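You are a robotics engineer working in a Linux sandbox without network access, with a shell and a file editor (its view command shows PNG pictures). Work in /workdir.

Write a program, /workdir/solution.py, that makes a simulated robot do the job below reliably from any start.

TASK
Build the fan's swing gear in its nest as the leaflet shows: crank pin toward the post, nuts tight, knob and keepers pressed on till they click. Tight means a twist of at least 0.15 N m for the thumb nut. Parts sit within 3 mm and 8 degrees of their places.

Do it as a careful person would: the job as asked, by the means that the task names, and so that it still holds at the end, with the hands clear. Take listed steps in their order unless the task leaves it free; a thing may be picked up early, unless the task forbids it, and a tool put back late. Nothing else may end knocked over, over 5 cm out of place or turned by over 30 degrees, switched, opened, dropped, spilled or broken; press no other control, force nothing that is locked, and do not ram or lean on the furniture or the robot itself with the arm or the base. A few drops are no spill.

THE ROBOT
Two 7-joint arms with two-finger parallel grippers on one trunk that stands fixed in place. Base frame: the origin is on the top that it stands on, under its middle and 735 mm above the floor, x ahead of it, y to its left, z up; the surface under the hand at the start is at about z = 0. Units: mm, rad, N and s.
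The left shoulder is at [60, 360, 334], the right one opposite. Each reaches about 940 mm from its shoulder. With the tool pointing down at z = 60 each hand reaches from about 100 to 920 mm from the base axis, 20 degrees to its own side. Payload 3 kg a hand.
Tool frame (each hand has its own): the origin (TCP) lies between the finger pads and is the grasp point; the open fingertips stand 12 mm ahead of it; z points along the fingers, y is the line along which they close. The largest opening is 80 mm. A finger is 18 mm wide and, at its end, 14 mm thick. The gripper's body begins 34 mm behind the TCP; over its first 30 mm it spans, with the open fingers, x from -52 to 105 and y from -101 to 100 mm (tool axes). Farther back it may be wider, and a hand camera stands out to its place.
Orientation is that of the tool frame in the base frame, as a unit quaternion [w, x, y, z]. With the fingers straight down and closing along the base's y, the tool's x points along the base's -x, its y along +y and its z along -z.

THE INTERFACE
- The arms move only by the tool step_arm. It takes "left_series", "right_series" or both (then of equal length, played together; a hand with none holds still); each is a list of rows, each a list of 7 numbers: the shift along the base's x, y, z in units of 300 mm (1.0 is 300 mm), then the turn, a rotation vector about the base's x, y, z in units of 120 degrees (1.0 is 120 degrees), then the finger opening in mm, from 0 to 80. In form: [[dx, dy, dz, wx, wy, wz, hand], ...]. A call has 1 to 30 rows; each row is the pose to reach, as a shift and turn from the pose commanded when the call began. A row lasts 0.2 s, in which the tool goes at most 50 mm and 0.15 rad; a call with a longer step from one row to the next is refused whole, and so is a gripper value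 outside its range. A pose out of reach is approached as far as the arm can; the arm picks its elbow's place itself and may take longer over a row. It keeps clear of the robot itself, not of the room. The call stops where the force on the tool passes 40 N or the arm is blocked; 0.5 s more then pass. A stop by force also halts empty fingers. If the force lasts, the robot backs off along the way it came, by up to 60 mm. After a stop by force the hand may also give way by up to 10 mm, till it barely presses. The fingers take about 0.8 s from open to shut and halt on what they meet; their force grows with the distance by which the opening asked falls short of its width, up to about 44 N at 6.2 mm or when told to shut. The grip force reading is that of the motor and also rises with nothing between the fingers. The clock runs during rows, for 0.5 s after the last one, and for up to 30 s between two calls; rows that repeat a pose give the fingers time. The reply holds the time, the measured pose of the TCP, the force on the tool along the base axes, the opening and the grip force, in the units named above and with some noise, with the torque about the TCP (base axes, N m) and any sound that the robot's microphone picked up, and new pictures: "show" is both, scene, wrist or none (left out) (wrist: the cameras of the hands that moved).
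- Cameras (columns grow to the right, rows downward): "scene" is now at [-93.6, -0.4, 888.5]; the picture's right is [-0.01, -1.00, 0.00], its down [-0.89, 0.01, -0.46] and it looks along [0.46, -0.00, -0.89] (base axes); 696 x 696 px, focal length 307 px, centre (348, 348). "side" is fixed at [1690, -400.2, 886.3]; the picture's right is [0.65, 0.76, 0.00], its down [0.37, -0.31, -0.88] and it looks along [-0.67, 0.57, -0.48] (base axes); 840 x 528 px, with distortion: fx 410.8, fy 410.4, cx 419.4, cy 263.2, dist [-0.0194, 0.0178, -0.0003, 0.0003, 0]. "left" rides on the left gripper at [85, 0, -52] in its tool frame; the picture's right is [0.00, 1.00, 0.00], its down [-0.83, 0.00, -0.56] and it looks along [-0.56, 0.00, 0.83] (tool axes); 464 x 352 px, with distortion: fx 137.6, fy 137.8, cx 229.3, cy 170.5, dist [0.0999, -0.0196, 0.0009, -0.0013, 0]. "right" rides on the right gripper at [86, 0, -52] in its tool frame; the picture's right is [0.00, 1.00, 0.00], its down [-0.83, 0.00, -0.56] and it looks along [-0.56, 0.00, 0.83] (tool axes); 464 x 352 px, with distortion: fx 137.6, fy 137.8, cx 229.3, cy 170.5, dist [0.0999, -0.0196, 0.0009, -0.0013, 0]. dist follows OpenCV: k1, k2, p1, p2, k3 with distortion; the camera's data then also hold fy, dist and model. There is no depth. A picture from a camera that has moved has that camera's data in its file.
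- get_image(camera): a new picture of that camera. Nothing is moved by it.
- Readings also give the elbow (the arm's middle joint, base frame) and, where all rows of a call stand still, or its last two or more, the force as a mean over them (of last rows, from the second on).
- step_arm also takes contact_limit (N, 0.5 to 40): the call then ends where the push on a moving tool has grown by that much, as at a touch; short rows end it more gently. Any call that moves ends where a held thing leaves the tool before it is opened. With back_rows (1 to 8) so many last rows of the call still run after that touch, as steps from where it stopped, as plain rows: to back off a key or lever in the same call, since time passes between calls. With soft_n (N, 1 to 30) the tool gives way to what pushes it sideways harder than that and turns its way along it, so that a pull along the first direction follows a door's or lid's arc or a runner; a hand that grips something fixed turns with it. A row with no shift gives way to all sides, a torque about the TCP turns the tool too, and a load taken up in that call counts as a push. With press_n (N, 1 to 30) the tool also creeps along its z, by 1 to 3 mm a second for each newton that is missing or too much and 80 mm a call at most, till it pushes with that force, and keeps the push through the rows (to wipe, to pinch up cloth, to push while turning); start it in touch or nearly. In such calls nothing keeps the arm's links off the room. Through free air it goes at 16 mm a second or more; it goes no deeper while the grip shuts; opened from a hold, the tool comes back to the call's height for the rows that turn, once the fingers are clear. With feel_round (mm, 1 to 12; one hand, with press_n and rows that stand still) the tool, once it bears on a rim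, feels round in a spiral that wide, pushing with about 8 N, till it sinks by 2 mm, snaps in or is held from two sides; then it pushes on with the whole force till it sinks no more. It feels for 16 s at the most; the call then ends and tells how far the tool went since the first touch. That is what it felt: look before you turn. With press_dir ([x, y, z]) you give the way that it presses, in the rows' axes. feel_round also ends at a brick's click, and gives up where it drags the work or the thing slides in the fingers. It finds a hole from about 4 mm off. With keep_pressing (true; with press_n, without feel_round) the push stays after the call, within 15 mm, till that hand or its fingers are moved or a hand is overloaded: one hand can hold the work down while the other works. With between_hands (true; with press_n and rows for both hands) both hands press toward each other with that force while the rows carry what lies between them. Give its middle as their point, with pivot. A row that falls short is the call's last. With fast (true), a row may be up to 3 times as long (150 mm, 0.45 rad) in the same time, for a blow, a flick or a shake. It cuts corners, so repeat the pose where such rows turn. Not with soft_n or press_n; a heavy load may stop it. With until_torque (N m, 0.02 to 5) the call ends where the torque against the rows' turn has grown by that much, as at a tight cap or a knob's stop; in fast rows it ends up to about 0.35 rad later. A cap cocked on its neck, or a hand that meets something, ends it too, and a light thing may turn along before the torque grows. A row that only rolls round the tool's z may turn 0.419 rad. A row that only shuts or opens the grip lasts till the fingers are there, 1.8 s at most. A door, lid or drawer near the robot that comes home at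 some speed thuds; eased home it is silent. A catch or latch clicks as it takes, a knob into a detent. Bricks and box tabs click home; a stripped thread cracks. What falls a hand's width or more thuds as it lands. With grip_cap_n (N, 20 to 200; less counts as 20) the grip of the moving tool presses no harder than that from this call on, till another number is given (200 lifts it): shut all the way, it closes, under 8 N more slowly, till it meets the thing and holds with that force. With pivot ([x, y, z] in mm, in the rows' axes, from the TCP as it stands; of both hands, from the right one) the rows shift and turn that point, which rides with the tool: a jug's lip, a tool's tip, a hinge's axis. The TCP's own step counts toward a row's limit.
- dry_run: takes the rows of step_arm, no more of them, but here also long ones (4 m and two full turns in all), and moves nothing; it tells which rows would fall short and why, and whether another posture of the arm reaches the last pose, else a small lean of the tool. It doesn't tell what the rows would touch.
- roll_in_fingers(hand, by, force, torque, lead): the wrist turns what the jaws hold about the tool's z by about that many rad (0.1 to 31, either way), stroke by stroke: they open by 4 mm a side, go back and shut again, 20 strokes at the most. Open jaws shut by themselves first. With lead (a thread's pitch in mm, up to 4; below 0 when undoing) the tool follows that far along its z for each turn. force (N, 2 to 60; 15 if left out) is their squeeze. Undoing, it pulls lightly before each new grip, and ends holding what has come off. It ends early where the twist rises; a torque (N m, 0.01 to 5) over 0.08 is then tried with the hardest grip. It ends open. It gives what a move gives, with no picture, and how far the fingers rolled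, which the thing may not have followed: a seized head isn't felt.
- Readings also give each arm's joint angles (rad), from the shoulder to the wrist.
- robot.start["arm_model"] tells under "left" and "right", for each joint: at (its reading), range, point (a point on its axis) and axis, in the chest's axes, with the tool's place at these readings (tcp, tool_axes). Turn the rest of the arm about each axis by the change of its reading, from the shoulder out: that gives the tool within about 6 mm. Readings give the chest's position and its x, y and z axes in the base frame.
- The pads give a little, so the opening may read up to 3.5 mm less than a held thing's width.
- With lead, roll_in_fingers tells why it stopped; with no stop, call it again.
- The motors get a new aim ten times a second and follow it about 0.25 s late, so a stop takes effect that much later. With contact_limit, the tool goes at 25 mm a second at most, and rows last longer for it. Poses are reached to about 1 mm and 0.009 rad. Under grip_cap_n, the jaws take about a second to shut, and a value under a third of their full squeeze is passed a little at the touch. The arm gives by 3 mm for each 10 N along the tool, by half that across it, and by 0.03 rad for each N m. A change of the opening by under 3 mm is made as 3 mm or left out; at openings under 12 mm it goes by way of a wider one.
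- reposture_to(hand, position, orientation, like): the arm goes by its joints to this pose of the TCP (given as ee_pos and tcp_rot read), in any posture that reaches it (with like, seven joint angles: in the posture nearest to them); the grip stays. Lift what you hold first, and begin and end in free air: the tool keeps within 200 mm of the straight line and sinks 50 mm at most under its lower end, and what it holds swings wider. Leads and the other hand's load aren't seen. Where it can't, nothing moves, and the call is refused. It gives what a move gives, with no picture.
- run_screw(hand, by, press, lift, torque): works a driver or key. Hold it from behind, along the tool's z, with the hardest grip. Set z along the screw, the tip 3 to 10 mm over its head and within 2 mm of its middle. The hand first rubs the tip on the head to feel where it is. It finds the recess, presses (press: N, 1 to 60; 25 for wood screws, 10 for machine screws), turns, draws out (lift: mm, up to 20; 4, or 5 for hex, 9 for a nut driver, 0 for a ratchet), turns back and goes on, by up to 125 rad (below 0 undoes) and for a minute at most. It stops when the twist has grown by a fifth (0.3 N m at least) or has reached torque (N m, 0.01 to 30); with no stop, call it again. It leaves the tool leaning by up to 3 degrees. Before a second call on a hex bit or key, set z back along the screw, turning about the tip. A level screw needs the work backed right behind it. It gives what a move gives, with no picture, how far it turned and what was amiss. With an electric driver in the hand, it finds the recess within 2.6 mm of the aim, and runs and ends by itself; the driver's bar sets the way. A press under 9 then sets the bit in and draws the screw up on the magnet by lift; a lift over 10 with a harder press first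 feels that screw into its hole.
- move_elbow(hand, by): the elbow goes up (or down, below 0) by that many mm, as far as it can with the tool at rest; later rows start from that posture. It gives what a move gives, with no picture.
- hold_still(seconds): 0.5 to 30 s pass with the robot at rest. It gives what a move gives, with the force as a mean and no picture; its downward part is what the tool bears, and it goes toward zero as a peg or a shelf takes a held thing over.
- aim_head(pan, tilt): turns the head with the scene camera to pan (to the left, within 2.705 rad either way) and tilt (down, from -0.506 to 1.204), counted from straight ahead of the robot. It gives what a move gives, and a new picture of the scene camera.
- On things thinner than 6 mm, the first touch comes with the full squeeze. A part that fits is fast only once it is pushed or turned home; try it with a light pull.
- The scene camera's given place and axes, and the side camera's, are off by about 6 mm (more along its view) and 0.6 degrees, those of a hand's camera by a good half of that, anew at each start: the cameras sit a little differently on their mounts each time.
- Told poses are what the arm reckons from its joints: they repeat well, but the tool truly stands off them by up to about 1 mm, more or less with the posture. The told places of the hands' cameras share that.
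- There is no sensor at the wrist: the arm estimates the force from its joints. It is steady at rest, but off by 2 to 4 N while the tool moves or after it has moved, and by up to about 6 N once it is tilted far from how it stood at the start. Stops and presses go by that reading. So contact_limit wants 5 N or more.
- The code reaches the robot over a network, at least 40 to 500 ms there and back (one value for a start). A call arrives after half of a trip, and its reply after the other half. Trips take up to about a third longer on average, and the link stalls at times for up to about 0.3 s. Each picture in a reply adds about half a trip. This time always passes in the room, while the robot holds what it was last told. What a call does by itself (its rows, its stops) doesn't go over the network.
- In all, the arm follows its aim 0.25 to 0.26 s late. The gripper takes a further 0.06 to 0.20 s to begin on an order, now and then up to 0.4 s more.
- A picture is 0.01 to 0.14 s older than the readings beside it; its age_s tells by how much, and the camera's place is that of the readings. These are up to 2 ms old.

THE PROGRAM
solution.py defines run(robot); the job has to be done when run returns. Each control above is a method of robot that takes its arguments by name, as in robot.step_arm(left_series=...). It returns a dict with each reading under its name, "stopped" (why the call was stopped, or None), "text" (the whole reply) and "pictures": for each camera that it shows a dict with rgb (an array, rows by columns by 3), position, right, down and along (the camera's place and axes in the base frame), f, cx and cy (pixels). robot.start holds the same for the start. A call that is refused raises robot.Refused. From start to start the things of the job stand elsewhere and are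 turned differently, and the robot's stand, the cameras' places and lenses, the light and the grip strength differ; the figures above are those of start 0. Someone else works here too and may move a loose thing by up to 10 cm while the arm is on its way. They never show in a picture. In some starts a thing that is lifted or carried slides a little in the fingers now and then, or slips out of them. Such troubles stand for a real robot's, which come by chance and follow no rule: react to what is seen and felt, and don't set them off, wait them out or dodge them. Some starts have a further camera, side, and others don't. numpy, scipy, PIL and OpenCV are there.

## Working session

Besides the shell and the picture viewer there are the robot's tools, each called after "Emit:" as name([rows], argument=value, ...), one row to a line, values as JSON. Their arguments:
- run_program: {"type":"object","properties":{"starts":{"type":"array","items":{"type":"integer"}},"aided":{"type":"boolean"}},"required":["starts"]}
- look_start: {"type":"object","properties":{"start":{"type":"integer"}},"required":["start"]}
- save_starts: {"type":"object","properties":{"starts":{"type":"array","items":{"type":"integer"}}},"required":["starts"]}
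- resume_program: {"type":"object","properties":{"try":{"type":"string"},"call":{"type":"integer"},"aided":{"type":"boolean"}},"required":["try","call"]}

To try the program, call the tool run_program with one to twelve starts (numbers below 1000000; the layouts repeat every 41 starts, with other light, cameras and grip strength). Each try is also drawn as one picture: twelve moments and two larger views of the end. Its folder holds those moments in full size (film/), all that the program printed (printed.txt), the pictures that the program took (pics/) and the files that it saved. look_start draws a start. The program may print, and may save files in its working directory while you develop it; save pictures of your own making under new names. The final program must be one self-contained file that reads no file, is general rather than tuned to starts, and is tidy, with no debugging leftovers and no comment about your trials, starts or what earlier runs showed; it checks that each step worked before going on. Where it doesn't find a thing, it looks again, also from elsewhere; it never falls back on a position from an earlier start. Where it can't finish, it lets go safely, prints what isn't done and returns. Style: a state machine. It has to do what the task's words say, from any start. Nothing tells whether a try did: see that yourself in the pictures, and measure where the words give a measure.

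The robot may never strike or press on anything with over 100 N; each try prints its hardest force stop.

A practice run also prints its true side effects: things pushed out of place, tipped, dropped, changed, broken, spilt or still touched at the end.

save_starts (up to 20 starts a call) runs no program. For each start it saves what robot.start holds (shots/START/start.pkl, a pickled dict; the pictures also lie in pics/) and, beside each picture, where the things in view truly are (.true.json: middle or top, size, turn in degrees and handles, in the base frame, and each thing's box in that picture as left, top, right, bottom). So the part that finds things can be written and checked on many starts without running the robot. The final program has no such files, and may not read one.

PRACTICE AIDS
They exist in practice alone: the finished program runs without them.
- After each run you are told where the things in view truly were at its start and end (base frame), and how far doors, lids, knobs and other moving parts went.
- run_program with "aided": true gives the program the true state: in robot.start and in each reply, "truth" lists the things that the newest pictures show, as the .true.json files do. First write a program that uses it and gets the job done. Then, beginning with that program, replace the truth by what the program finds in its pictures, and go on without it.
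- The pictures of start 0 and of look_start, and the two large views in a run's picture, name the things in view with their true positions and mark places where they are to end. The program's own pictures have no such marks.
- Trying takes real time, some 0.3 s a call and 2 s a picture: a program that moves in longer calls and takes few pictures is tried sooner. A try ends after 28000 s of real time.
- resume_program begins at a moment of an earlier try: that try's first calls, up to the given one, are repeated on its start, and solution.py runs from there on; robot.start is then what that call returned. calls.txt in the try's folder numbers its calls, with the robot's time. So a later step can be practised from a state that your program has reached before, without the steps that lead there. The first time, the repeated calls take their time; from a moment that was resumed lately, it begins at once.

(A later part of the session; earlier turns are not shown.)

```bash
cd /workdir && wc -l src/*.py dev/*.py && cat mk.sh && cat src/10_base.py src/20_kin.py
```

```text
   126 src/10_base.py
   114 src/20_kin.py
   184 src/30_shapes.py
    94 src/35_parts.py
   246 src/40_arm.py
   233 src/50_vision.py
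   165 src/60_cell.py
   176 src/70_find.py
    82 src/75_scout.py
   133 src/80_plan.py
   265 src/90_job.py
    39 dev/base0.py
    18 dev/cell0.py
    13 dev/col0.py
    25 dev/geo.py
    90 dev/harness.py
    38 dev/kin0.py
    41 dev/load.py
     4 dev/run_full.py
    15 dev/run_log.py
    48 dev/shapefit.py
    32 dev/simple.py
    13 dev/tr.py
    12 dev/view.py
  2206 total
#!/bin/bash
# builds the practice solution: sources + harness + the run() given on stdin
cd /workdir; cat src/*.py dev/harness.py > solution.py; cat >> solution.py; python3 -c "import ast;ast.parse(open('solution.py').read())"
from collections import Counter, defaultdict, namedtuple
from functools import cached_property, lru_cache, partial
from itertools import product

import cv2
import numpy as np
from scipy import ndimage
from scipy.spatial.transform import Rotation

HANDS = ('left', 'right')
OTHER = {'left': 'right', 'right': 'left'}
UP = np.array([0.0, 0.0, 1.0])
DOWN = np.diag([-1.0, 1.0, -1.0])


class Trouble(Exception):
    """A step did not work; the state machine decides what to do about it."""


class NoView(Trouble):
    """No camera can be brought to see a place."""


class Blocked(Trouble):
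    """The part in the hand does not go where it should."""


# ---------------------------------------------------------------- geometry

def vec(*values):
    return np.array(values, float)


def unit(v):
    return v / np.maximum(np.linalg.norm(v, axis=-1, keepdims=True), 1e-9)


def rad(degrees):
    return np.radians(degrees)


def wrap(angle):
    return (angle + np.pi) % (2 * np.pi) - np.pi


def turn_about(angle, i, j):
    matrix = np.zeros(np.shape(angle) + (3, 3)) + np.eye(3)
    matrix[..., i, i] = matrix[..., j, j] = np.cos(angle)
    matrix[..., j, i] = np.sin(angle)
    matrix[..., i, j] = -np.sin(angle)
    return matrix


def rot_y(angle):
    return turn_about(angle, 2, 0)


def rot_z(angle):
    return turn_about(angle, 0, 1)


def rot_vec(v):
    return Rotation.from_rotvec(v).as_matrix()


def rot_log(matrix):
    return Rotation.from_matrix(matrix).as_rotvec()


class Pose:
    """A rigid placement: pose @ pose composes, pose(points) maps points."""

    def __init__(self, p=(0, 0, 0), R=np.eye(3)):
        self.p, self.R = np.array(p, float), np.array(R, float)

    def __matmul__(self, other):
        return Pose(self(other.p), self.R @ other.R)

    def __call__(self, points):
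        return np.asarray(points, float) @ self.R.T + self.p

    def inv(self):
        return Pose(-self.p @ self.R, self.R.T)

    def shifted(self, by):
        return Pose(self.p + by, self.R)

    def raised(self, by):
        return self.shifted(UP * by)

    def turned(self, R, about):
        return Pose(about + R @ (self.p - about), R @ self.R)

    @property
    def axis(self):
        return self.R[:, 2]

    @property
    def yaw(self):
        return float(np.arctan2(self.R[1, 0], self.R[0, 0]))


def tool_pose(p, yaw, lean=0.0):
    """Fingers down at p. At yaw 0 the camera looks ahead; a positive lean lifts the camera."""
    return Pose(p, rot_z(yaw) @ rot_y(lean) @ DOWN)


def tool_yaw(tool):
    return float(np.arctan2(-tool.R[0, 1], tool.R[1, 1]))


def angle_between(a, b):
    return float(np.arccos(np.clip(a @ b, -1, 1)))


def cheapest(options, extra_cost, slack=0.3, patience=120):
    """Branch and bound over (cost, option) pairs. extra_cost(option) gives (more cost, result) or None."""
    best_cost, best, left = np.inf, None, np.inf
    for cost, option in sorted(options, key=lambda pair: pair[0]):
        left -= 1
        if cost + slack >= best_cost or left < 0:
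            break
        found = extra_cost(option)
        if found is not None and cost + found[0] < best_cost:
            best_cost, best, left = cost + found[0], found[1], patience
    return None if best is None else (best_cost, best)


# ---------------------------------------------------------------- the arms' kinematics
# Joint angles are those of the readings. The left arm is the right one's mirror image.

MIRROR = {'right': vec(1, 1, 1), 'left': vec(1, -1, 1)}
SHOULDER = vec(60, -360, 334)
JOINT_LOW = vec(-2.862, -1.728, -2.862, 0.105, -2.862, -0.576, -3.648)
JOINT_HIGH = vec(2.862, 1.728, 2.862, 3.037, 2.862, 3.124, 2.077)
UPPER_ARM, FOREARM, ELBOW_OFFSET, WRIST_OFFSET, HAND_LENGTH = 316.0, 384.0, 82.5, 88.0, 207.0

# Capsules round the links: frame, one end, other end, radius, number of spheres that stand for it.
TRUNK_LINKS = [('base', (-70, 0, -274), (-10, 0, -274), 62, 2), ('base', (0, 0, -334), (0, 0, -50), 60, 7),
               ('shoulder', (0, -62, 0), (0, 62, 0), 58, 4), ('upper', (0, 0, 96), (0, 0, 246), 60, 4)]
ELBOW_LINKS = [('elbow', (0, -58, 0), (0, 58, 0), 55, 3), ('forearm', (0, 0, -310), (0, 0, -210), 57, 3)]
WRIST_LINKS = [('forearm', (0, 80, -200), (0, 80, -20), 32, 6), ('forearm', (0, -10, 0), (0, 70, 0), 48, 3),
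               ('tool', (0, 0, -252), (0, 0, -140), 44, 4)]
HAND_LINKS = [('tool', (0, -73, -62), (0, 73, -62), 36, 6), ('tool', (78, 0, -69), (78, 0, -69), 33, 1),
              ('tool', (-12, 0, -85), (-12, 0, -59), 46, 2), ('tool', (0, -28, 8), (0, 28, 8), 12, 4)]
LINKS = TRUNK_LINKS + ELBOW_LINKS + WRIST_LINKS + HAND_LINKS
RADII = np.concatenate([[link[3]] * link[4] for link in LINKS]).astype(float)
ELBOW_FROM, WRIST_FROM, HAND_FROM = np.cumsum(
    [sum(link[4] for link in group) for group in (TRUNK_LINKS, ELBOW_LINKS, WRIST_LINKS)])


def link_frames(q):
    """Origin and axes of each link of the right arm, for one or many postures."""
    q = np.asarray(q, float)
    shoulder = rot_z(q[..., 0]) @ rot_y(q[..., 1])
    upper = shoulder @ rot_z(q[..., 2])
    elbow = upper @ rot_y(q[..., 3])
    forearm = elbow @ rot_z(q[..., 4])
    wrist = forearm @ rot_y(q[..., 5])
    at_elbow = SHOULDER + upper @ vec(ELBOW_OFFSET, 0, UPPER_ARM)
    at_wrist = at_elbow + elbow @ vec(-ELBOW_OFFSET, 0, FOREARM)
    at_shoulder = SHOULDER + 0 * at_elbow
    return {'base': (at_shoulder, np.eye(3) + 0 * upper), 'shoulder': (at_shoulder, shoulder),
            'upper': (at_shoulder, upper), 'elbow': (at_elbow, elbow), 'forearm': (at_wrist, forearm),
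            'tool': (at_wrist + wrist @ vec(-WRIST_OFFSET, 0, HAND_LENGTH), wrist @ rot_z(q[..., 6]))}


def forward(hand, q):
    """Position and axes of the tool."""
    p, R = link_frames(q)['tool']
    return p * MIRROR[hand], R * np.outer(MIRROR[hand], MIRROR[hand])


def arm_spheres(hand, q):
    frames = link_frames(q)
    centres = [frames[frame][0][..., None, :] + np.linspace(a, b, n) @ np.swapaxes(frames[frame][1], -1, -2)
               for frame, a, b, _, n in LINKS]
    return np.concatenate(centres, -2) * MIRROR[hand]


def postures(hand, tool, step=0.04):
    """All postures that reach a tool pose, in closed form, sampled along the last joint."""
    p, R = tool.p * MIRROR[hand], tool.R * np.outer(MIRROR[hand], MIRROR[hand])
    q7 = np.arange(JOINT_LOW[6], JOINT_HIGH[6], step)
    wrist = R @ rot_z(-q7)
    line = p - HAND_LENGTH * R[:, 2] + WRIST_OFFSET * wrist[:, :, 0] - SHOULDER
    span, line = np.linalg.norm(line, axis=1), unit(line)
    upper, fore = np.hypot(ELBOW_OFFSET, UPPER_ARM), np.hypot(ELBOW_OFFSET, FOREARM)
    upper_bend, fore_bend = np.arctan2(ELBOW_OFFSET, UPPER_ARM), np.arctan2(ELBOW_OFFSET, FOREARM)
    across, along = (line * wrist[:, :, 0]).sum(1), line @ R[:, 2]
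    found = []
    with np.errstate(invalid='ignore'):
        q4 = np.pi + upper_bend + fore_bend - np.arccos((upper ** 2 + fore ** 2 - span ** 2) / (2 * upper * fore))
        off_line = np.arccos((fore ** 2 + span ** 2 - upper ** 2) / (2 * fore * span)) + fore_bend
        for wrist_side in (1, -1):
            q6 = -np.arctan2(across, along) - wrist_side * np.arccos(np.cos(off_line) / np.hypot(across, along))
            forearm = wrist @ rot_y(-q6)
            z = forearm[:, :, 2]
            x = -unit(line - z * (line * z).sum(1)[:, None])
            y = np.cross(z, x)
            q5 = np.arctan2((forearm[:, :, 0] * y).sum(1), (forearm[:, :, 0] * x).sum(1))
            arm = np.stack([x, y, z], -1) @ rot_y(-q4)
            for side in (1, -1):
                q1 = np.arctan2(side * arm[:, 1, 2], side * arm[:, 0, 2])
                q3 = np.arctan2(side * arm[:, 2, 1], -side * arm[:, 2, 0])
                found.append(np.stack([q1, side * np.arccos(arm[:, 2, 2]), q3, q4, q5, wrap(q6), q7], 1))
        found = np.vstack(found)
        return found[((found > JOINT_LOW) & (found < JOINT_HIGH)).all(1)]


def jacobian(hand, q):
    """Tool twist per joint, with 300 mm counted as one radian."""
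    p, R = forward(hand, q + np.vstack([np.zeros(7), 1e-4 * np.eye(7)]))
    return np.hstack([(p[1:] - p[0]) / 300, rot_log(R[1:] @ R[0].T)]).T / 1e-4


def follow(hand, q, goal):
    """The postures along a straight tool move made with the least joint motion, or None."""
    path = [np.array(q, float)]
    for _ in range(80):
        p, R = forward(hand, path[-1])
        twist = np.r_[(goal.p - p) / 300, rot_log(goal.R @ R.T)]
        size = np.linalg.norm(twist)
        if size < 2e-3:
        J = jacobian(hand, path[-1])
        step = J.T @ np.linalg.solve(J @ J.T + 1e-5 * np.eye(6), twist * min(1, 0.08 / size))
        if np.abs(step).max() > 0.6:
            break
        path.append(path[-1] + step)
    return None


def joint_margin(q):
    return np.minimum(q - JOINT_LOW, JOINT_HIGH - q).min(-1)


def sphere_gap(a, radii_a, b, radii_b):
    distance = np.linalg.norm(a[..., :, None, :] - b[..., None, :, :], axis=-1)
    return (distance - radii_a[:, None] - radii_b).min((-1, -2))
```

```bash
cd /workdir && cat src/90_job.py
```

```text
# ---------------------------------------------------------------- the job

CALIBRATION_VIEWS = rad([(-30, 41, 28), (45, 11, 28), (100, 45, 10), (165, 26, 40)])
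NUT_PITCH, NUT_TORQUE = 1.0, 0.3
MOST_SETBACKS = 10


class Job:
    """The state machine. Each state is a method that returns the next state."""

    def __init__(self, robot):
        self.robot, self.cell = robot, Cell(robot)
        self.scout = Scout(self.cell)
        self.calibrated = False
        self.step = self.setbacks = self.clicks = 0
        self.shunned = []
        self.part = self.plan = self.held = self.home = self.last_seen = None

    def run(self):
        state = self.find_case
        while state:
            try:
                state = state()
            except (Trouble, self.robot.Refused) as trouble:
                print(f'step {self.step + 1}: {trouble}')
                state = self.recover

    @property
    def kind(self):
        return STEPS[self.step][0]

    @property
    def seat(self):
        return self.cell.case.pose @ STEPS[self.step][1]

    @property
    def arm(self):
        return self.cell.arms[self.plan.hand]

    # -- getting to know the table

    def find_case(self):
        cell = self.cell
        for hand, slant in product(HANDS, rad([25, 10])):
            if cell.find_case(cell.look_at(cell.board((0, 0, 10)), 300, slant + 0.05 * self.setbacks, hands=[hand])):
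                return self.calibrate
        raise Trouble('the gear case is not to be seen')

    def calibrate(self):
        cell = self.cell
        pictures = [cell.look_at(cell.board((0, -10, 25)), 150, slant, sight, hands=[hand], yaw=yaw * MIRROR[hand][1])
                    for hand in HANDS for yaw, slant, sight in CALIBRATION_VIEWS]
        support = cell.calibrate(pictures)
        dev('  calibrated', round(support, 2), cell.board.p, np.degrees(cell.board.yaw))  #DEV
        if support < 0.45:
            raise Trouble('the pictures of the gear case do not agree')
        self.calibrated = True
        cell.loose = [Part(kind, cell.board @ kind.home) for kind, _ in STEPS if kind.home is not None]
        return self.survey

    def survey(self):
        self.scout.survey(self.last_seen)
        if not any(part.kind is self.kind for part in self.cell.loose):
            raise Trouble(f'the {self.kind.name} is not to be found')
        return self.choose

    def lose_track(self):
        """Takes the part off the map, to be looked for again."""
        self.last_seen = self.part.centre
        self.cell.loose = [part for part in self.cell.loose if part is not self.part]
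        self.part = self.held = None

    # -- picking

    def choose(self):
        cell = self.cell
        if self.step == len(STEPS):
            return self.finish
        planners = [Planner(cell, part, self.shunned) for part in cell.loose if part.kind is self.kind]
        if not planners:
            return self.survey
        for make_plan in (lambda planner: planner.to_seat(self.seat), Planner.to_open_board):
            plans = [found for found in map(make_plan, planners) if found]
            if plans:
                self.plan = min(plans, key=lambda found: found[0])[1]
                self.part = self.plan.part
                dev('  plan', [round(found[0], 2) for found in plans], self.plan.to_seat, self.plan.hand, dt(self.part.pose @ self.plan.grasp), '->', dt(self.plan.goal @ self.plan.grasp))  #DEV
                return self.approach
        self.part = planners[0].part
        raise Trouble(f'no grip on the {self.kind.name}')

    def approach(self):
        """Stops just above the part and checks that it still lies as mapped."""
        cell, arm, part = self.cell, self.arm, self.part
        tool = part.pose @ self.plan.grasp
        self.shunned.append((arm.hand, tool))
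        cell.travel(arm.hand, self.plan.pick_posture)
        above = part.points[:, 2].max() + 7 - tool(hand_points(wide(part.kind)))[:, 2].min()
        arm.come_down(tool, above, opening=wide(part.kind), contact_limit=14)
        picture = cell.photo(arm.hand)
        spread = (2, 2, 0.5, 0, 0, 0.05 * (part.kind.fits is not None or part.pose.axis[2] < 0.9))
        pose, support = fit_body(part, [picture], spread, cell.things(part))
        cell.loose.remove(part)  #DEV
        dev('  near', pose.p - part.pose.p, np.degrees(rot_log(pose.R @ part.pose.R.T)), round(support, 2), 'contrast', Search(cell, part.kind).contrasts(picture, Part(part.kind, pose), np.zeros((1, 3))), Part(part.kind, pose).centre, true(picture, part.kind))  #DEV
        cell.loose.append(part)  #DEV
        if support < 0.33 or np.linalg.norm(pose(part.shape.centre) - part.centre) > 4:
            raise Trouble(f'the {part.kind.name} is not where it was')
        part.pose = pose
        arm.go((pose @ self.plan.grasp).raised(above))
        return self.grip

    def grip(self):
        cell, arm, part = self.cell, self.arm, self.part
        if not arm.move(part.pose @ self.plan.grasp, 5, hold=1, contact_limit=10):
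            raise Trouble('the fingers met something on the way down')
        arm.set_opening(0)
        dev('  width', arm.width, arm.force, arm.tool.p - (part.pose @ self.plan.grasp).p)  #DEV
        self.check_grip()
        held = arm.tool.inv() @ part.pose
        self.held = held.shifted(-held(part.kind.grip) * (0, 1, 0))
        cell.loose.remove(part)
        arm.load = self.held(part.shape.creases[0][::5])
        self.in_hand(cell.photo(arm.hand))  #DEV
        return self.carry

    def in_hand(self, picture):  #DEV
        part = Part(self.kind, picture.tool @ self.held)  #DEV
        pose, support = fit_body(part, [picture], (1.5, 0.5, 0.3, 0.005, 0.04, 0.02 * (part.kind.fits is not None)), self.cell.things(), picture.tool.R)  #DEV
        dev('  in hand', picture.tool.R.T @ (pose(part.shape.centre) - part.centre), np.degrees(picture.tool.R.T @ rot_log(pose.R @ part.pose.R.T)), round(support, 2), 'TRUE', [((t[0] - part.centre) @ picture.tool.R, t[1:]) for t in true(picture, part.kind) if np.linalg.norm(t[0] - part.centre) < 25])  #DEV

    def check_grip(self):
        if abs(self.arm.width - self.kind.width + 1) > 2.5:
            raise Trouble(f'the fingers do not hold the {self.kind.name}')

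    def carry(self):
        arm = self.arm
        self.cell.travel(arm.hand, self.plan.place_posture)
        self.check_grip()
        if not self.plan.to_seat:
            return self.set_down
        arm.come_down(self.plan.goal @ self.held.inv(), self.kind.entry + 8, contact_limit=12)
        return self.align

    def set_down(self):
        """Puts the part on the board, to be picked again in a better way."""
        arm, tool = self.arm, self.plan.goal @ self.held.inv()
        arm.come_down(tool, 12, contact_limit=12)
        arm.move(tool.raised(-1), 2, hold=1, contact_limit=6)
        self.let_go()
        self.lose_track()
        self.scout.inspect(self.kind, self.last_seen)
        return self.choose

    def let_go(self):
        arm = self.arm
        self.part.pose, self.held = arm.tool @ self.held, None
        arm.set_opening(loose(self.kind))
        arm.load = np.zeros((0, 3))
        arm.rise()

    # -- fitting

    def align(self):
        """Brings the part right over its seat, by a picture that shows both."""
        cell, arm, part = self.cell, self.arm, self.part
        in_case = cell.case.pose.inv() @ self.plan.goal
        for _ in range(3):
            self.check_grip()
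            picture = cell.photo(arm.hand)
            part.pose = picture.tool @ self.held
            self.in_hand(picture)  #DEV
            case, support = fit_body(cell.case, [picture], (1, 1, 1, 0.003, 0.003, 0.003), [part, *cell.fitted], reaches=(3, 2, 1.5, 1.5))
            goal = case @ in_case
            self.home = goal @ self.held.inv()
            error = goal.p - part.pose.p
            dev('  case', case.p - cell.case.pose.p, round(support, 2), 'error', error, np.degrees(rot_log(goal.R @ part.pose.R.T)))  #DEV
            if np.linalg.norm(error[:2]) < 0.4:
                break
            arm.go(goal.raised(self.kind.entry + 4) @ part.pose.inv() @ arm.aim, hold=1)
        return self.insert

    def shortfall(self):
        """How far the part in the hand is above its seat."""
        return self.arm.tool.p[2] - self.home.p[2]

    def insert(self):
        arm, self.clicks = self.arm, self.cell.clicks
        arm.move(arm.aim.raised(-self.shortfall() - 2), 2, hold=1, contact_limit=7)
        dev('  short by', round(self.shortfall(), 2), (arm.tool.p - self.home.p)[:2], arm.force)  #DEV
        self.check_grip()
        resting, state = {NUT: (7, self.screw), KNOB: (3, self.press), KEEPER: (3, self.press)}.get(self.kind, (0, self.release))
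        if self.shortfall() > resting + 1.5:
            arm.move(arm.aim, hold=2, press_n=10, feel_round=3, press_dir=[0, 0, -1])
            dev('  felt, short by', round(self.shortfall(), 2), (arm.tool.p - self.home.p)[:2], arm.force, extra(self.cell.reply))  #DEV
        if self.shortfall() > resting + 1.5:
            raise Blocked(f'the {self.kind.name} does not go in')
        return state

    def screw(self):
        for _ in range(3):
            tight = self.arm.roll(31, NUT_TORQUE, NUT_PITCH)
            dev('  rolled', round(self.shortfall(), 2), extra(self.cell.reply))  #DEV
            if tight:
                return self.release
        raise Trouble('the nut does not get tight')

    def press(self):
        arm = self.arm
        for force in (15, 22, 30, None):
            if self.cell.clicks > self.clicks:
                break
            if force:
                arm.move(arm.aim, hold=8, press_n=force, press_dir=[0, 0, -1])
            else:
                arm.move(arm.aim.raised(-18), 2, hold=1)
            dev('  pressed', force, round(self.shortfall(), 2), (arm.tool.p - self.home.p)[:2], arm.force, extra(self.cell.reply))  #DEV
        if self.cell.clicks == self.clicks:
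            raise Blocked(f'the {self.kind.name} does not click')
        return self.release

    def release(self):
        self.let_go()
        self.part.pose = self.plan.goal
        self.cell.fitted.append(self.part)
        return self.verify

    def verify(self):
        cell, part = self.cell, self.part
        pictures = self.scout.close_ups(part)
        pose, support = fit_body(part, pictures, (1.5, 1.5, 1.5, 0.03, 0.03, 0.05 * (part.kind.fits is not None)), cell.things(part))
        dev('  verify', pose(part.shape.centre) - part.centre, np.degrees(rot_log(pose.R @ part.pose.R.T)), round(support, 2), 'TRUE', [(t[0] - part.centre, t[1:]) for t in true(pictures[-1], part.kind)], round(np.degrees(part.pose.yaw), 1))  #DEV
        self.step, self.setbacks, self.shunned, self.part, self.last_seen = self.step + 1, 0, [], None, None
        return self.choose

    # -- the end, and setbacks

    def finish(self):
        for arm in self.cell.arms.values():
            arm.withdraw()
        print('The swing gear is built.')

    def recover(self):
        self.setbacks += 1
        if self.setbacks > 3:  #DEV
            return self.give_up  #DEV
        if self.setbacks > MOST_SETBACKS:
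            return self.give_up
        if not self.calibrated:
            return self.find_case
        if self.held is not None and self.arm.width > 2 and self.arm.opening == 0:
            self.arm.go(self.arm.aim.raised(max(self.kind.entry + 8 - self.shortfall(), 0)))
            return self.align
        if self.part is not None:
            if self.held is not None:
                self.part.pose = self.arm.tool @ self.held
            self.arm.load = np.zeros((0, 3))
            self.arm.set_opening(wide(self.kind))
            self.arm.rise()
            self.lose_track()
        return self.survey

    def give_up(self):
        print('Not done:', ', '.join(kind.name for kind, _ in STEPS[self.step:]))
```

```bash
cd /workdir && cat src/30_shapes.py src/35_parts.py
```

```text
# ---------------------------------------------------------------- shapes

class Cylinder:
    """An upright cylinder with an optional bore."""

    def __init__(self, radius, z0, z1, at=(0, 0), bore=0.0):
        self.radius, self.z0, self.z1, self.at, self.bore = radius, z0, z1, vec(*at), bore
        self.holes = [(*at, bore)] if bore else []

    def distance(self, points):
        r = np.hypot(points[..., 0] - self.at[0], points[..., 1] - self.at[1])
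        out = np.maximum(r - self.radius, self.bore - r) if self.bore else r - self.radius
        along = np.maximum(self.z0 - points[..., 2], points[..., 2] - self.z1)
        return np.hypot(np.maximum(out, 0), np.maximum(along, 0)) + np.minimum(np.maximum(out, along), 0)

    def creases(self):
        return [circle(r, (*self.at, z)) for r in (self.radius, self.bore) if r for z in (self.z0, self.z1)]

    @cached_property
    def hull(self):
        return np.vstack([circle(self.radius, (*self.at, z))[0][::2] for z in (self.z0, self.z1)])

    def outline(self, eye):
        x, y = eye[:2] - self.at
        sides = np.arctan2(y, x) + vec(1, -1) * np.arccos(self.radius / max(self.radius, np.hypot(x, y)))
        feet = self.at + self.radius * np.stack([np.cos(sides), np.sin(sides)], 1)
        return [segment((*foot, self.z0), (*foot, self.z1)) for foot in feet]


class Box:
    """A box along the axes, with optional upright holes given as (x, y, radius)."""

    def __init__(self, x, y, z, holes=()):
        self.low, self.high = np.sort(np.array([x, y, z], float)).T
        self.z0, self.z1, self.holes = self.low[2], self.high[2], holes

    def distance(self, points):
        out = np.maximum(self.low - points, points - self.high)
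        distance = np.linalg.norm(np.maximum(out, 0), axis=-1) + np.minimum(out.max(-1), 0)
        for x, y, radius in self.holes:
            distance = np.maximum(distance, radius - np.hypot(points[..., 0] - x, points[..., 1] - y))
        return distance

    def creases(self):
        corners = [np.where(pick, self.high, self.low) for pick in np.ndindex(2, 2, 2)]
        sides = [segment(corners[i], corners[i + bit]) for bit in (1, 2, 4) for i in range(8) if not i & bit]
        return sides + [circle(radius, (x, y, self.high[2])) for x, y, radius in self.holes]

    @cached_property
    def hull(self):
        return self.grid(40)

    def outline(self, eye):
        return []

    def grid(self, spacing):
        """Points on its faces."""
        axes = [np.linspace(a, b, int((b - a) / spacing) + 2) for a, b in zip(self.low, self.high)]
        points = np.stack(np.meshgrid(*axes), -1).reshape(-1, 3)
        return points[self.distance(points) > -0.01]


def circle(radius, centre):
    a = np.linspace(0, 2 * np.pi, int(np.clip(6 * radius, 16, 64)), endpoint=False)
    return (centre + radius * np.stack([np.cos(a), np.sin(a), 0 * a], 1),
            np.stack([-np.sin(a), np.cos(a), 0 * a], 1))


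def segment(a, b):
    a, b = vec(*a), vec(*b)
    count = int(min(np.linalg.norm(b - a) / 1.5, 32))
    along = (np.arange(count)[:, None] + 0.5) / max(count, 1)
    return a + along * (b - a), 0 * along + unit(b - a)


def peepholes(solid, eye):
    """For each hole through a solid, the points round what an eye sees through it."""
    for x, y, radius in solid.holes:
        ends = np.array([circle(radius, (x, y, z))[0] for z in (solid.z0, solid.z1)])
        crossing = ends + (eye - ends) * (ends[::-1] - ends)[..., 2:] / ((eye - ends)[..., 2:] + 1e-6)
        through = np.linalg.norm(crossing[..., :2] - (x, y), axis=-1) < radius
        if through.sum() > 2:
            yield ends[through]


def joined(curves):
    return np.vstack([p for p, _ in curves]), np.vstack([t for _, t in curves])


class Shape:
    """A union of solids, with the edges that a camera can see of it."""

    def __init__(self, *solids):
        self.solids = solids

    def distance(self, points):
        return np.min([solid.distance(points) for solid in self.solids], 0)

    def all_creases(self):
        return joined([curve for solid in self.solids for curve in solid.creases()])

    def is_crease(self, points, tangents):
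        """False where the solids join flush, or the point lies inside."""
        u = unit(np.cross(tangents, (0.3, 0.5, 0.8)))
        a = np.linspace(0, 2 * np.pi, 16, endpoint=False)[:, None, None]
        share = (self.distance(points + 0.3 * (np.cos(a) * u + np.sin(a) * np.cross(tangents, u))) < 0).mean(0)
        return (np.abs(share - 0.5) > 0.15) & (share < 0.9) & (share > 0.1)

    @cached_property
    def creases(self):
        points, tangents = self.all_creases()
        keep = self.is_crease(points, tangents)
        return points[keep], tangents[keep]

    @cached_property
    def centre(self):
        return (self.creases[0].min(0) + self.creases[0].max(0)) / 2

    @cached_property
    def radius(self):
        return np.linalg.norm(self.creases[0] - self.centre, axis=1).max()

    def edges(self, eye):
        return joined([self.creases] + [curve for solid in self.solids for curve in solid.outline(eye)])


class Body:
    """A shape at a pose."""

    def __init__(self, shape, pose, colour='grey'):
        self.shape, self.pose, self.colour = shape, pose, colour

    @property
    def centre(self):
        return self.pose(self.shape.centre)

    @property
    def points(self):
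        return self.pose(self.shape.creases[0])

    def distance(self, points):
        return self.shape.distance(self.pose.inv()(points))

    def gap(self, points, limit):
        """The least distance to some points, up to a limit."""
        near = points[np.linalg.norm(points - self.centre, axis=1) < self.shape.radius + limit]
        return self.distance(near).min(initial=limit)

    def hides(self, points, eye):
        """Which points lie behind this body as seen from eye."""
        points, eye = self.pose.inv()(points), self.pose.inv()(eye)
        toward, length = unit(eye - points), np.linalg.norm(eye - points, axis=1)
        travelled, hidden = np.full(len(points), 1.2), np.zeros(len(points), bool)
        live = np.flatnonzero(np.linalg.norm(np.cross(self.shape.centre - points, toward), axis=1) < self.shape.radius)
        while len(live):
            gap = self.shape.distance(points[live] + travelled[live, None] * toward[live])
            hidden[live] = gap < -0.15
            travelled[live] += np.maximum(gap, 1.5)
            live = live[~hidden[live] & (travelled[live] < length[live] - 25)]
        return hidden


def hand_solids(opening):
    """The gripper in its tool frame: body, camera, the lump opposite it, and the fingers."""
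    solids = [Box((-30, 30), (-101, 101), (-100, -34)), Box((70, 105), (-20, 20), (-75, -50)),
              Box((-52, -30), (-20, 20), (-90, -44))]
    for side in (1, -1):
        for x, y, z in ((9, (0, 14), (-6, 12)), (10, (3, 22), (-20, -6)), (11, (6, 27), (-34, -20))):
            solids.append(Box((-x, x), side * (opening / 2 + vec(*y)), z))
    return solids


@lru_cache
def hand_corners(opening):
    return np.vstack([box.grid(1000) for box in hand_solids(opening)])


@lru_cache
def hand_points(opening):
    """Points on the gripper's surface, in its tool frame."""
    solids = hand_solids(opening)
    return np.vstack([box.grid(6) for box in solids[:3]] + [box.grid(4) for box in solids[3:]])


# ---------------------------------------------------------------- the parts
# The board's frame has its origin in the middle of the board's top; the case's frame is the same while
# the case sits in its nest. The post is toward -y. Each round part has its axis along its own z.

BOARD_TOP, WALL_Y = 12.0, -660.0
SPINDLE_Y, AXLE_Y, CRANK_Y, POST_Y, SLOT_Y, STUD_X, CRANK_THROW = 32.0, 6.0, -24.0, -88.0, 51.4, 41.0, 7.0
SIDES = (1, -1)

CASE = Shape(
    Box((-29, 29), (-53, 63), (0, 12), holes=[(0, y, 2.7) for y in (SPINDLE_Y, AXLE_Y, CRANK_Y)]),
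    Box((-29, 29), (-53, -50), (12, 26)), Box((-29, 29), (60, 63), (12, 26)), Box((-11, 11), (-99, -53), (0, 8)),
    Cylinder(6, 8, 52, (0, POST_Y)), Cylinder(2.9, 52, 66, (0, POST_Y)),
    *[Box((26 * s, 29 * s), y, (12, top)) for s in SIDES
      for y, top in (((-53, 46.9), 26), ((46.9, 55.9), 17.2), ((55.9, 63), 26))],
    *[Cylinder(r, z0, z1, (STUD_X * s, 0)) for s in SIDES for r, z0, z1 in ((8, 0, 45), (2.7, 45, 61))])
FIXTURES = [
    Shape(Box((-20, 20), (63.5, 77), (0, 10)), Box((-15, 15), (-113, -99.5), (0, 10)),
          *[Box((29.5 * s, 43 * s), y, (0, 10)) for s in SIDES for y in ((-50, -18), (8, 40))]),
    Shape(*[Box((x - 1, x + 1), (158, 182), (0, 12)) for x in (-88, -31)]),
    *[Shape(Box((x - 13, x + 13), (y - 13, y + 13), (0, 9))) for x, y in ((-90, 250), (-90, 320), (30, 240))],
    Shape(*[Box((-32, -18), (y - 4, y + 4), (0, 8)) for y in (-178.5, -221.5)]),
    Shape(Cylinder(3.7, 0, 3.5, (-100, -170)))]
BOARD = Shape(Box((-160, 160), (-420, 420), (-BOARD_TOP, 0)))
BOARD_SIDES = Shape(Box((-160, 160), (-420, 420), (-30, -7)))
LABEL = Shape(Box((-159, -137), (-57, 57), (-1, 0)))
TABLE = Box((-410, 300), (WALL_Y + 8, 515), (-100, 200))
LEAFLET, LEAFLET_PLACE = Shape(Box((0, 200), (-228, 228), (0, 305))), Pose((171, 0, -BOARD_TOP), rot_y(rad(29)))


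class Kind:
    """A kind of part.

    grip is the point that goes between the pads and width what they close on. entry is how far above its
    seat the part first meets anything. sides are the headings from which it can be gripped (None: any),
    and fits the turns about its z that leave it looking the same (None: any).
    """

    def __init__(self, name, colour, solids, grip, width, entry, sides=None, fits=None, two_ended=False, home=None):
        self.name, self.colour, self.shape = name, colour, Shape(*solids)
        self.grip, self.width, self.entry = vec(*grip), width, entry
        self.sides, self.fits, self.two_ended, self.home = sides, fits, two_ended, home
        self.girth = np.sort(np.ptp(self.shape.creases[0], axis=0))[1]


ALONG_X, ALONG_Y = rot_y(np.pi / 2), rot_z(-np.pi / 2)
SHAFT = Kind('worm shaft', 'grey', [Cylinder(6.8, -47, -31.5), Cylinder(3.8, -31.5, 36), Cylinder(5.5, -24, 24)],
             (0, 0, -41), 14, 11, home=Pose((-60, 170, 14), ALONG_X))
AXLE = Kind('idler axle', 'brass', [Cylinder(2.7, 0, 38.6)],
            (0, 0, 30), 5.5, 9, two_ended=True, home=Pose((-90, 320, 0)))
SPINDLE = Kind('clutch spindle', 'grey',
               [Cylinder(2.7, 0, 9), Cylinder(7.7, 9, 15), Cylinder(3.9, 15, 54.5), Cylinder(2.7, 54.5, 63)],
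               (0, 0, 42), 8, 9, home=Pose((-90, 250, 0)))
IDLER = Kind('idler gear', 'red', [Cylinder(18, 0, 6.2, bore=2.9), Cylinder(8.1, 6.2, 22.3, bore=2.9)],
             (0, 0, 18), 16, 30)
CRANK = Kind('crank gear', 'grey',
             [Cylinder(2.7, 0, 16), Cylinder(22.2, 16, 22), Cylinder(5.8, 22, 39.5), Cylinder(10.9, 39.5, 49.5),
              Cylinder(2.7, 49.5, 63.3, (CRANK_THROW, 0))],
             (0, 0, 43.5), 22, 15, fits=[0])
WORM_GEAR = Kind('worm gear', 'green', [Cylinder(14.1, 0, 6.1, bore=3.9), Cylinder(7.6, 6.1, 15.6, bore=3.9)],
                 (0, 0, 14), 15, 48)
SPRING = Kind('clutch spring', 'grey', [Cylinder(6.1, 0, 9.7, bore=4.7)], (0, 0, 8), 12.5, 32, two_ended=True)
LID = Kind('lid', 'grey',
           [Box((-63, 53), (-29, 29), (19, 22), holes=[(-SPINDLE_Y, 0, 4.6), (-CRANK_Y, 0, 11.7)]),
            Box((-63, -60), (-29, 29), (0, 19)), Box((50, 53), (-29, 29), (0, 19)),
            *[Box((-63, 53), (26 * s, 29 * s), (0, 19)) for s in SIDES],
            *[Box((-7, 7), (29 * s, 36 * s), (19, 22)) for s in SIDES],
            *[Cylinder(9, 19, 22, (0, STUD_X * s), bore=4.1) for s in SIDES]],
           (-23, 0, 13), 58, 21, sides=[0, 180], fits=[0])
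NUT = Kind('thumb nut', 'brass', [Cylinder(6, 0, 4, bore=3.4), Cylinder(12.6, 4, 13, bore=3.4)], (0, 0, 9), 24.5, 13)
LINK = Kind('link', 'grey',
            [Box((-23.5, 23.5), (-6, 6), (0, 5)), *[Cylinder(7.5, 0, 5, (28.5 * s, 0), bore=3.8) for s in SIDES]],
            (0, 0, 4.5), 12, 14, sides=[0, 180], fits=[0, 180], two_ended=True, home=Pose((-25, -200, 8), ALONG_Y))
KNOB = Kind('pull knob', 'grey', [Cylinder(10, 0, 6, bore=3), Cylinder(10, 6, 17), Cylinder(9, 17, 18)], (0, 0, 13), 20, 9)
KEEPER = Kind('keeper', 'blue', [Cylinder(6.5, 0, 6, bore=3), Cylinder(6.5, 6, 11), Cylinder(5.5, 11, 12)], (0, 0, 8), 13, 9)

# The leaflet's steps: each part and its seat in the case's frame.
STEPS = [(SHAFT, Pose((0, SLOT_Y, 21), ALONG_X)),
         (AXLE, Pose((0, AXLE_Y, 3))), (SPINDLE, Pose((0, SPINDLE_Y, 3))),
         (IDLER, Pose((0, AXLE_Y, 12))),
         (CRANK, Pose((0, CRANK_Y, 3), ALONG_Y)), (WORM_GEAR, Pose((0, SPINDLE_Y, 18))),
         (SPRING, Pose((0, SPINDLE_Y, 34))),
         (LID, Pose((0, 0, 26), ALONG_Y)),
         (NUT, Pose((STUD_X, 0, 48))), (NUT, Pose((-STUD_X, 0, 48))),
         (LINK, Pose((0, (CRANK_Y - CRANK_THROW + POST_Y) / 2, 52.3), ALONG_Y)),
         (KNOB, Pose((0, SPINDLE_Y, 57.5))),
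         (KEEPER, Pose((0, CRANK_Y - CRANK_THROW, 57.3))), (KEEPER, Pose((0, POST_Y, 57.3)))]


class Part(Body):
    def __init__(self, kind, pose):
        super().__init__(kind.shape, pose, kind.colour)
        self.kind = kind
```

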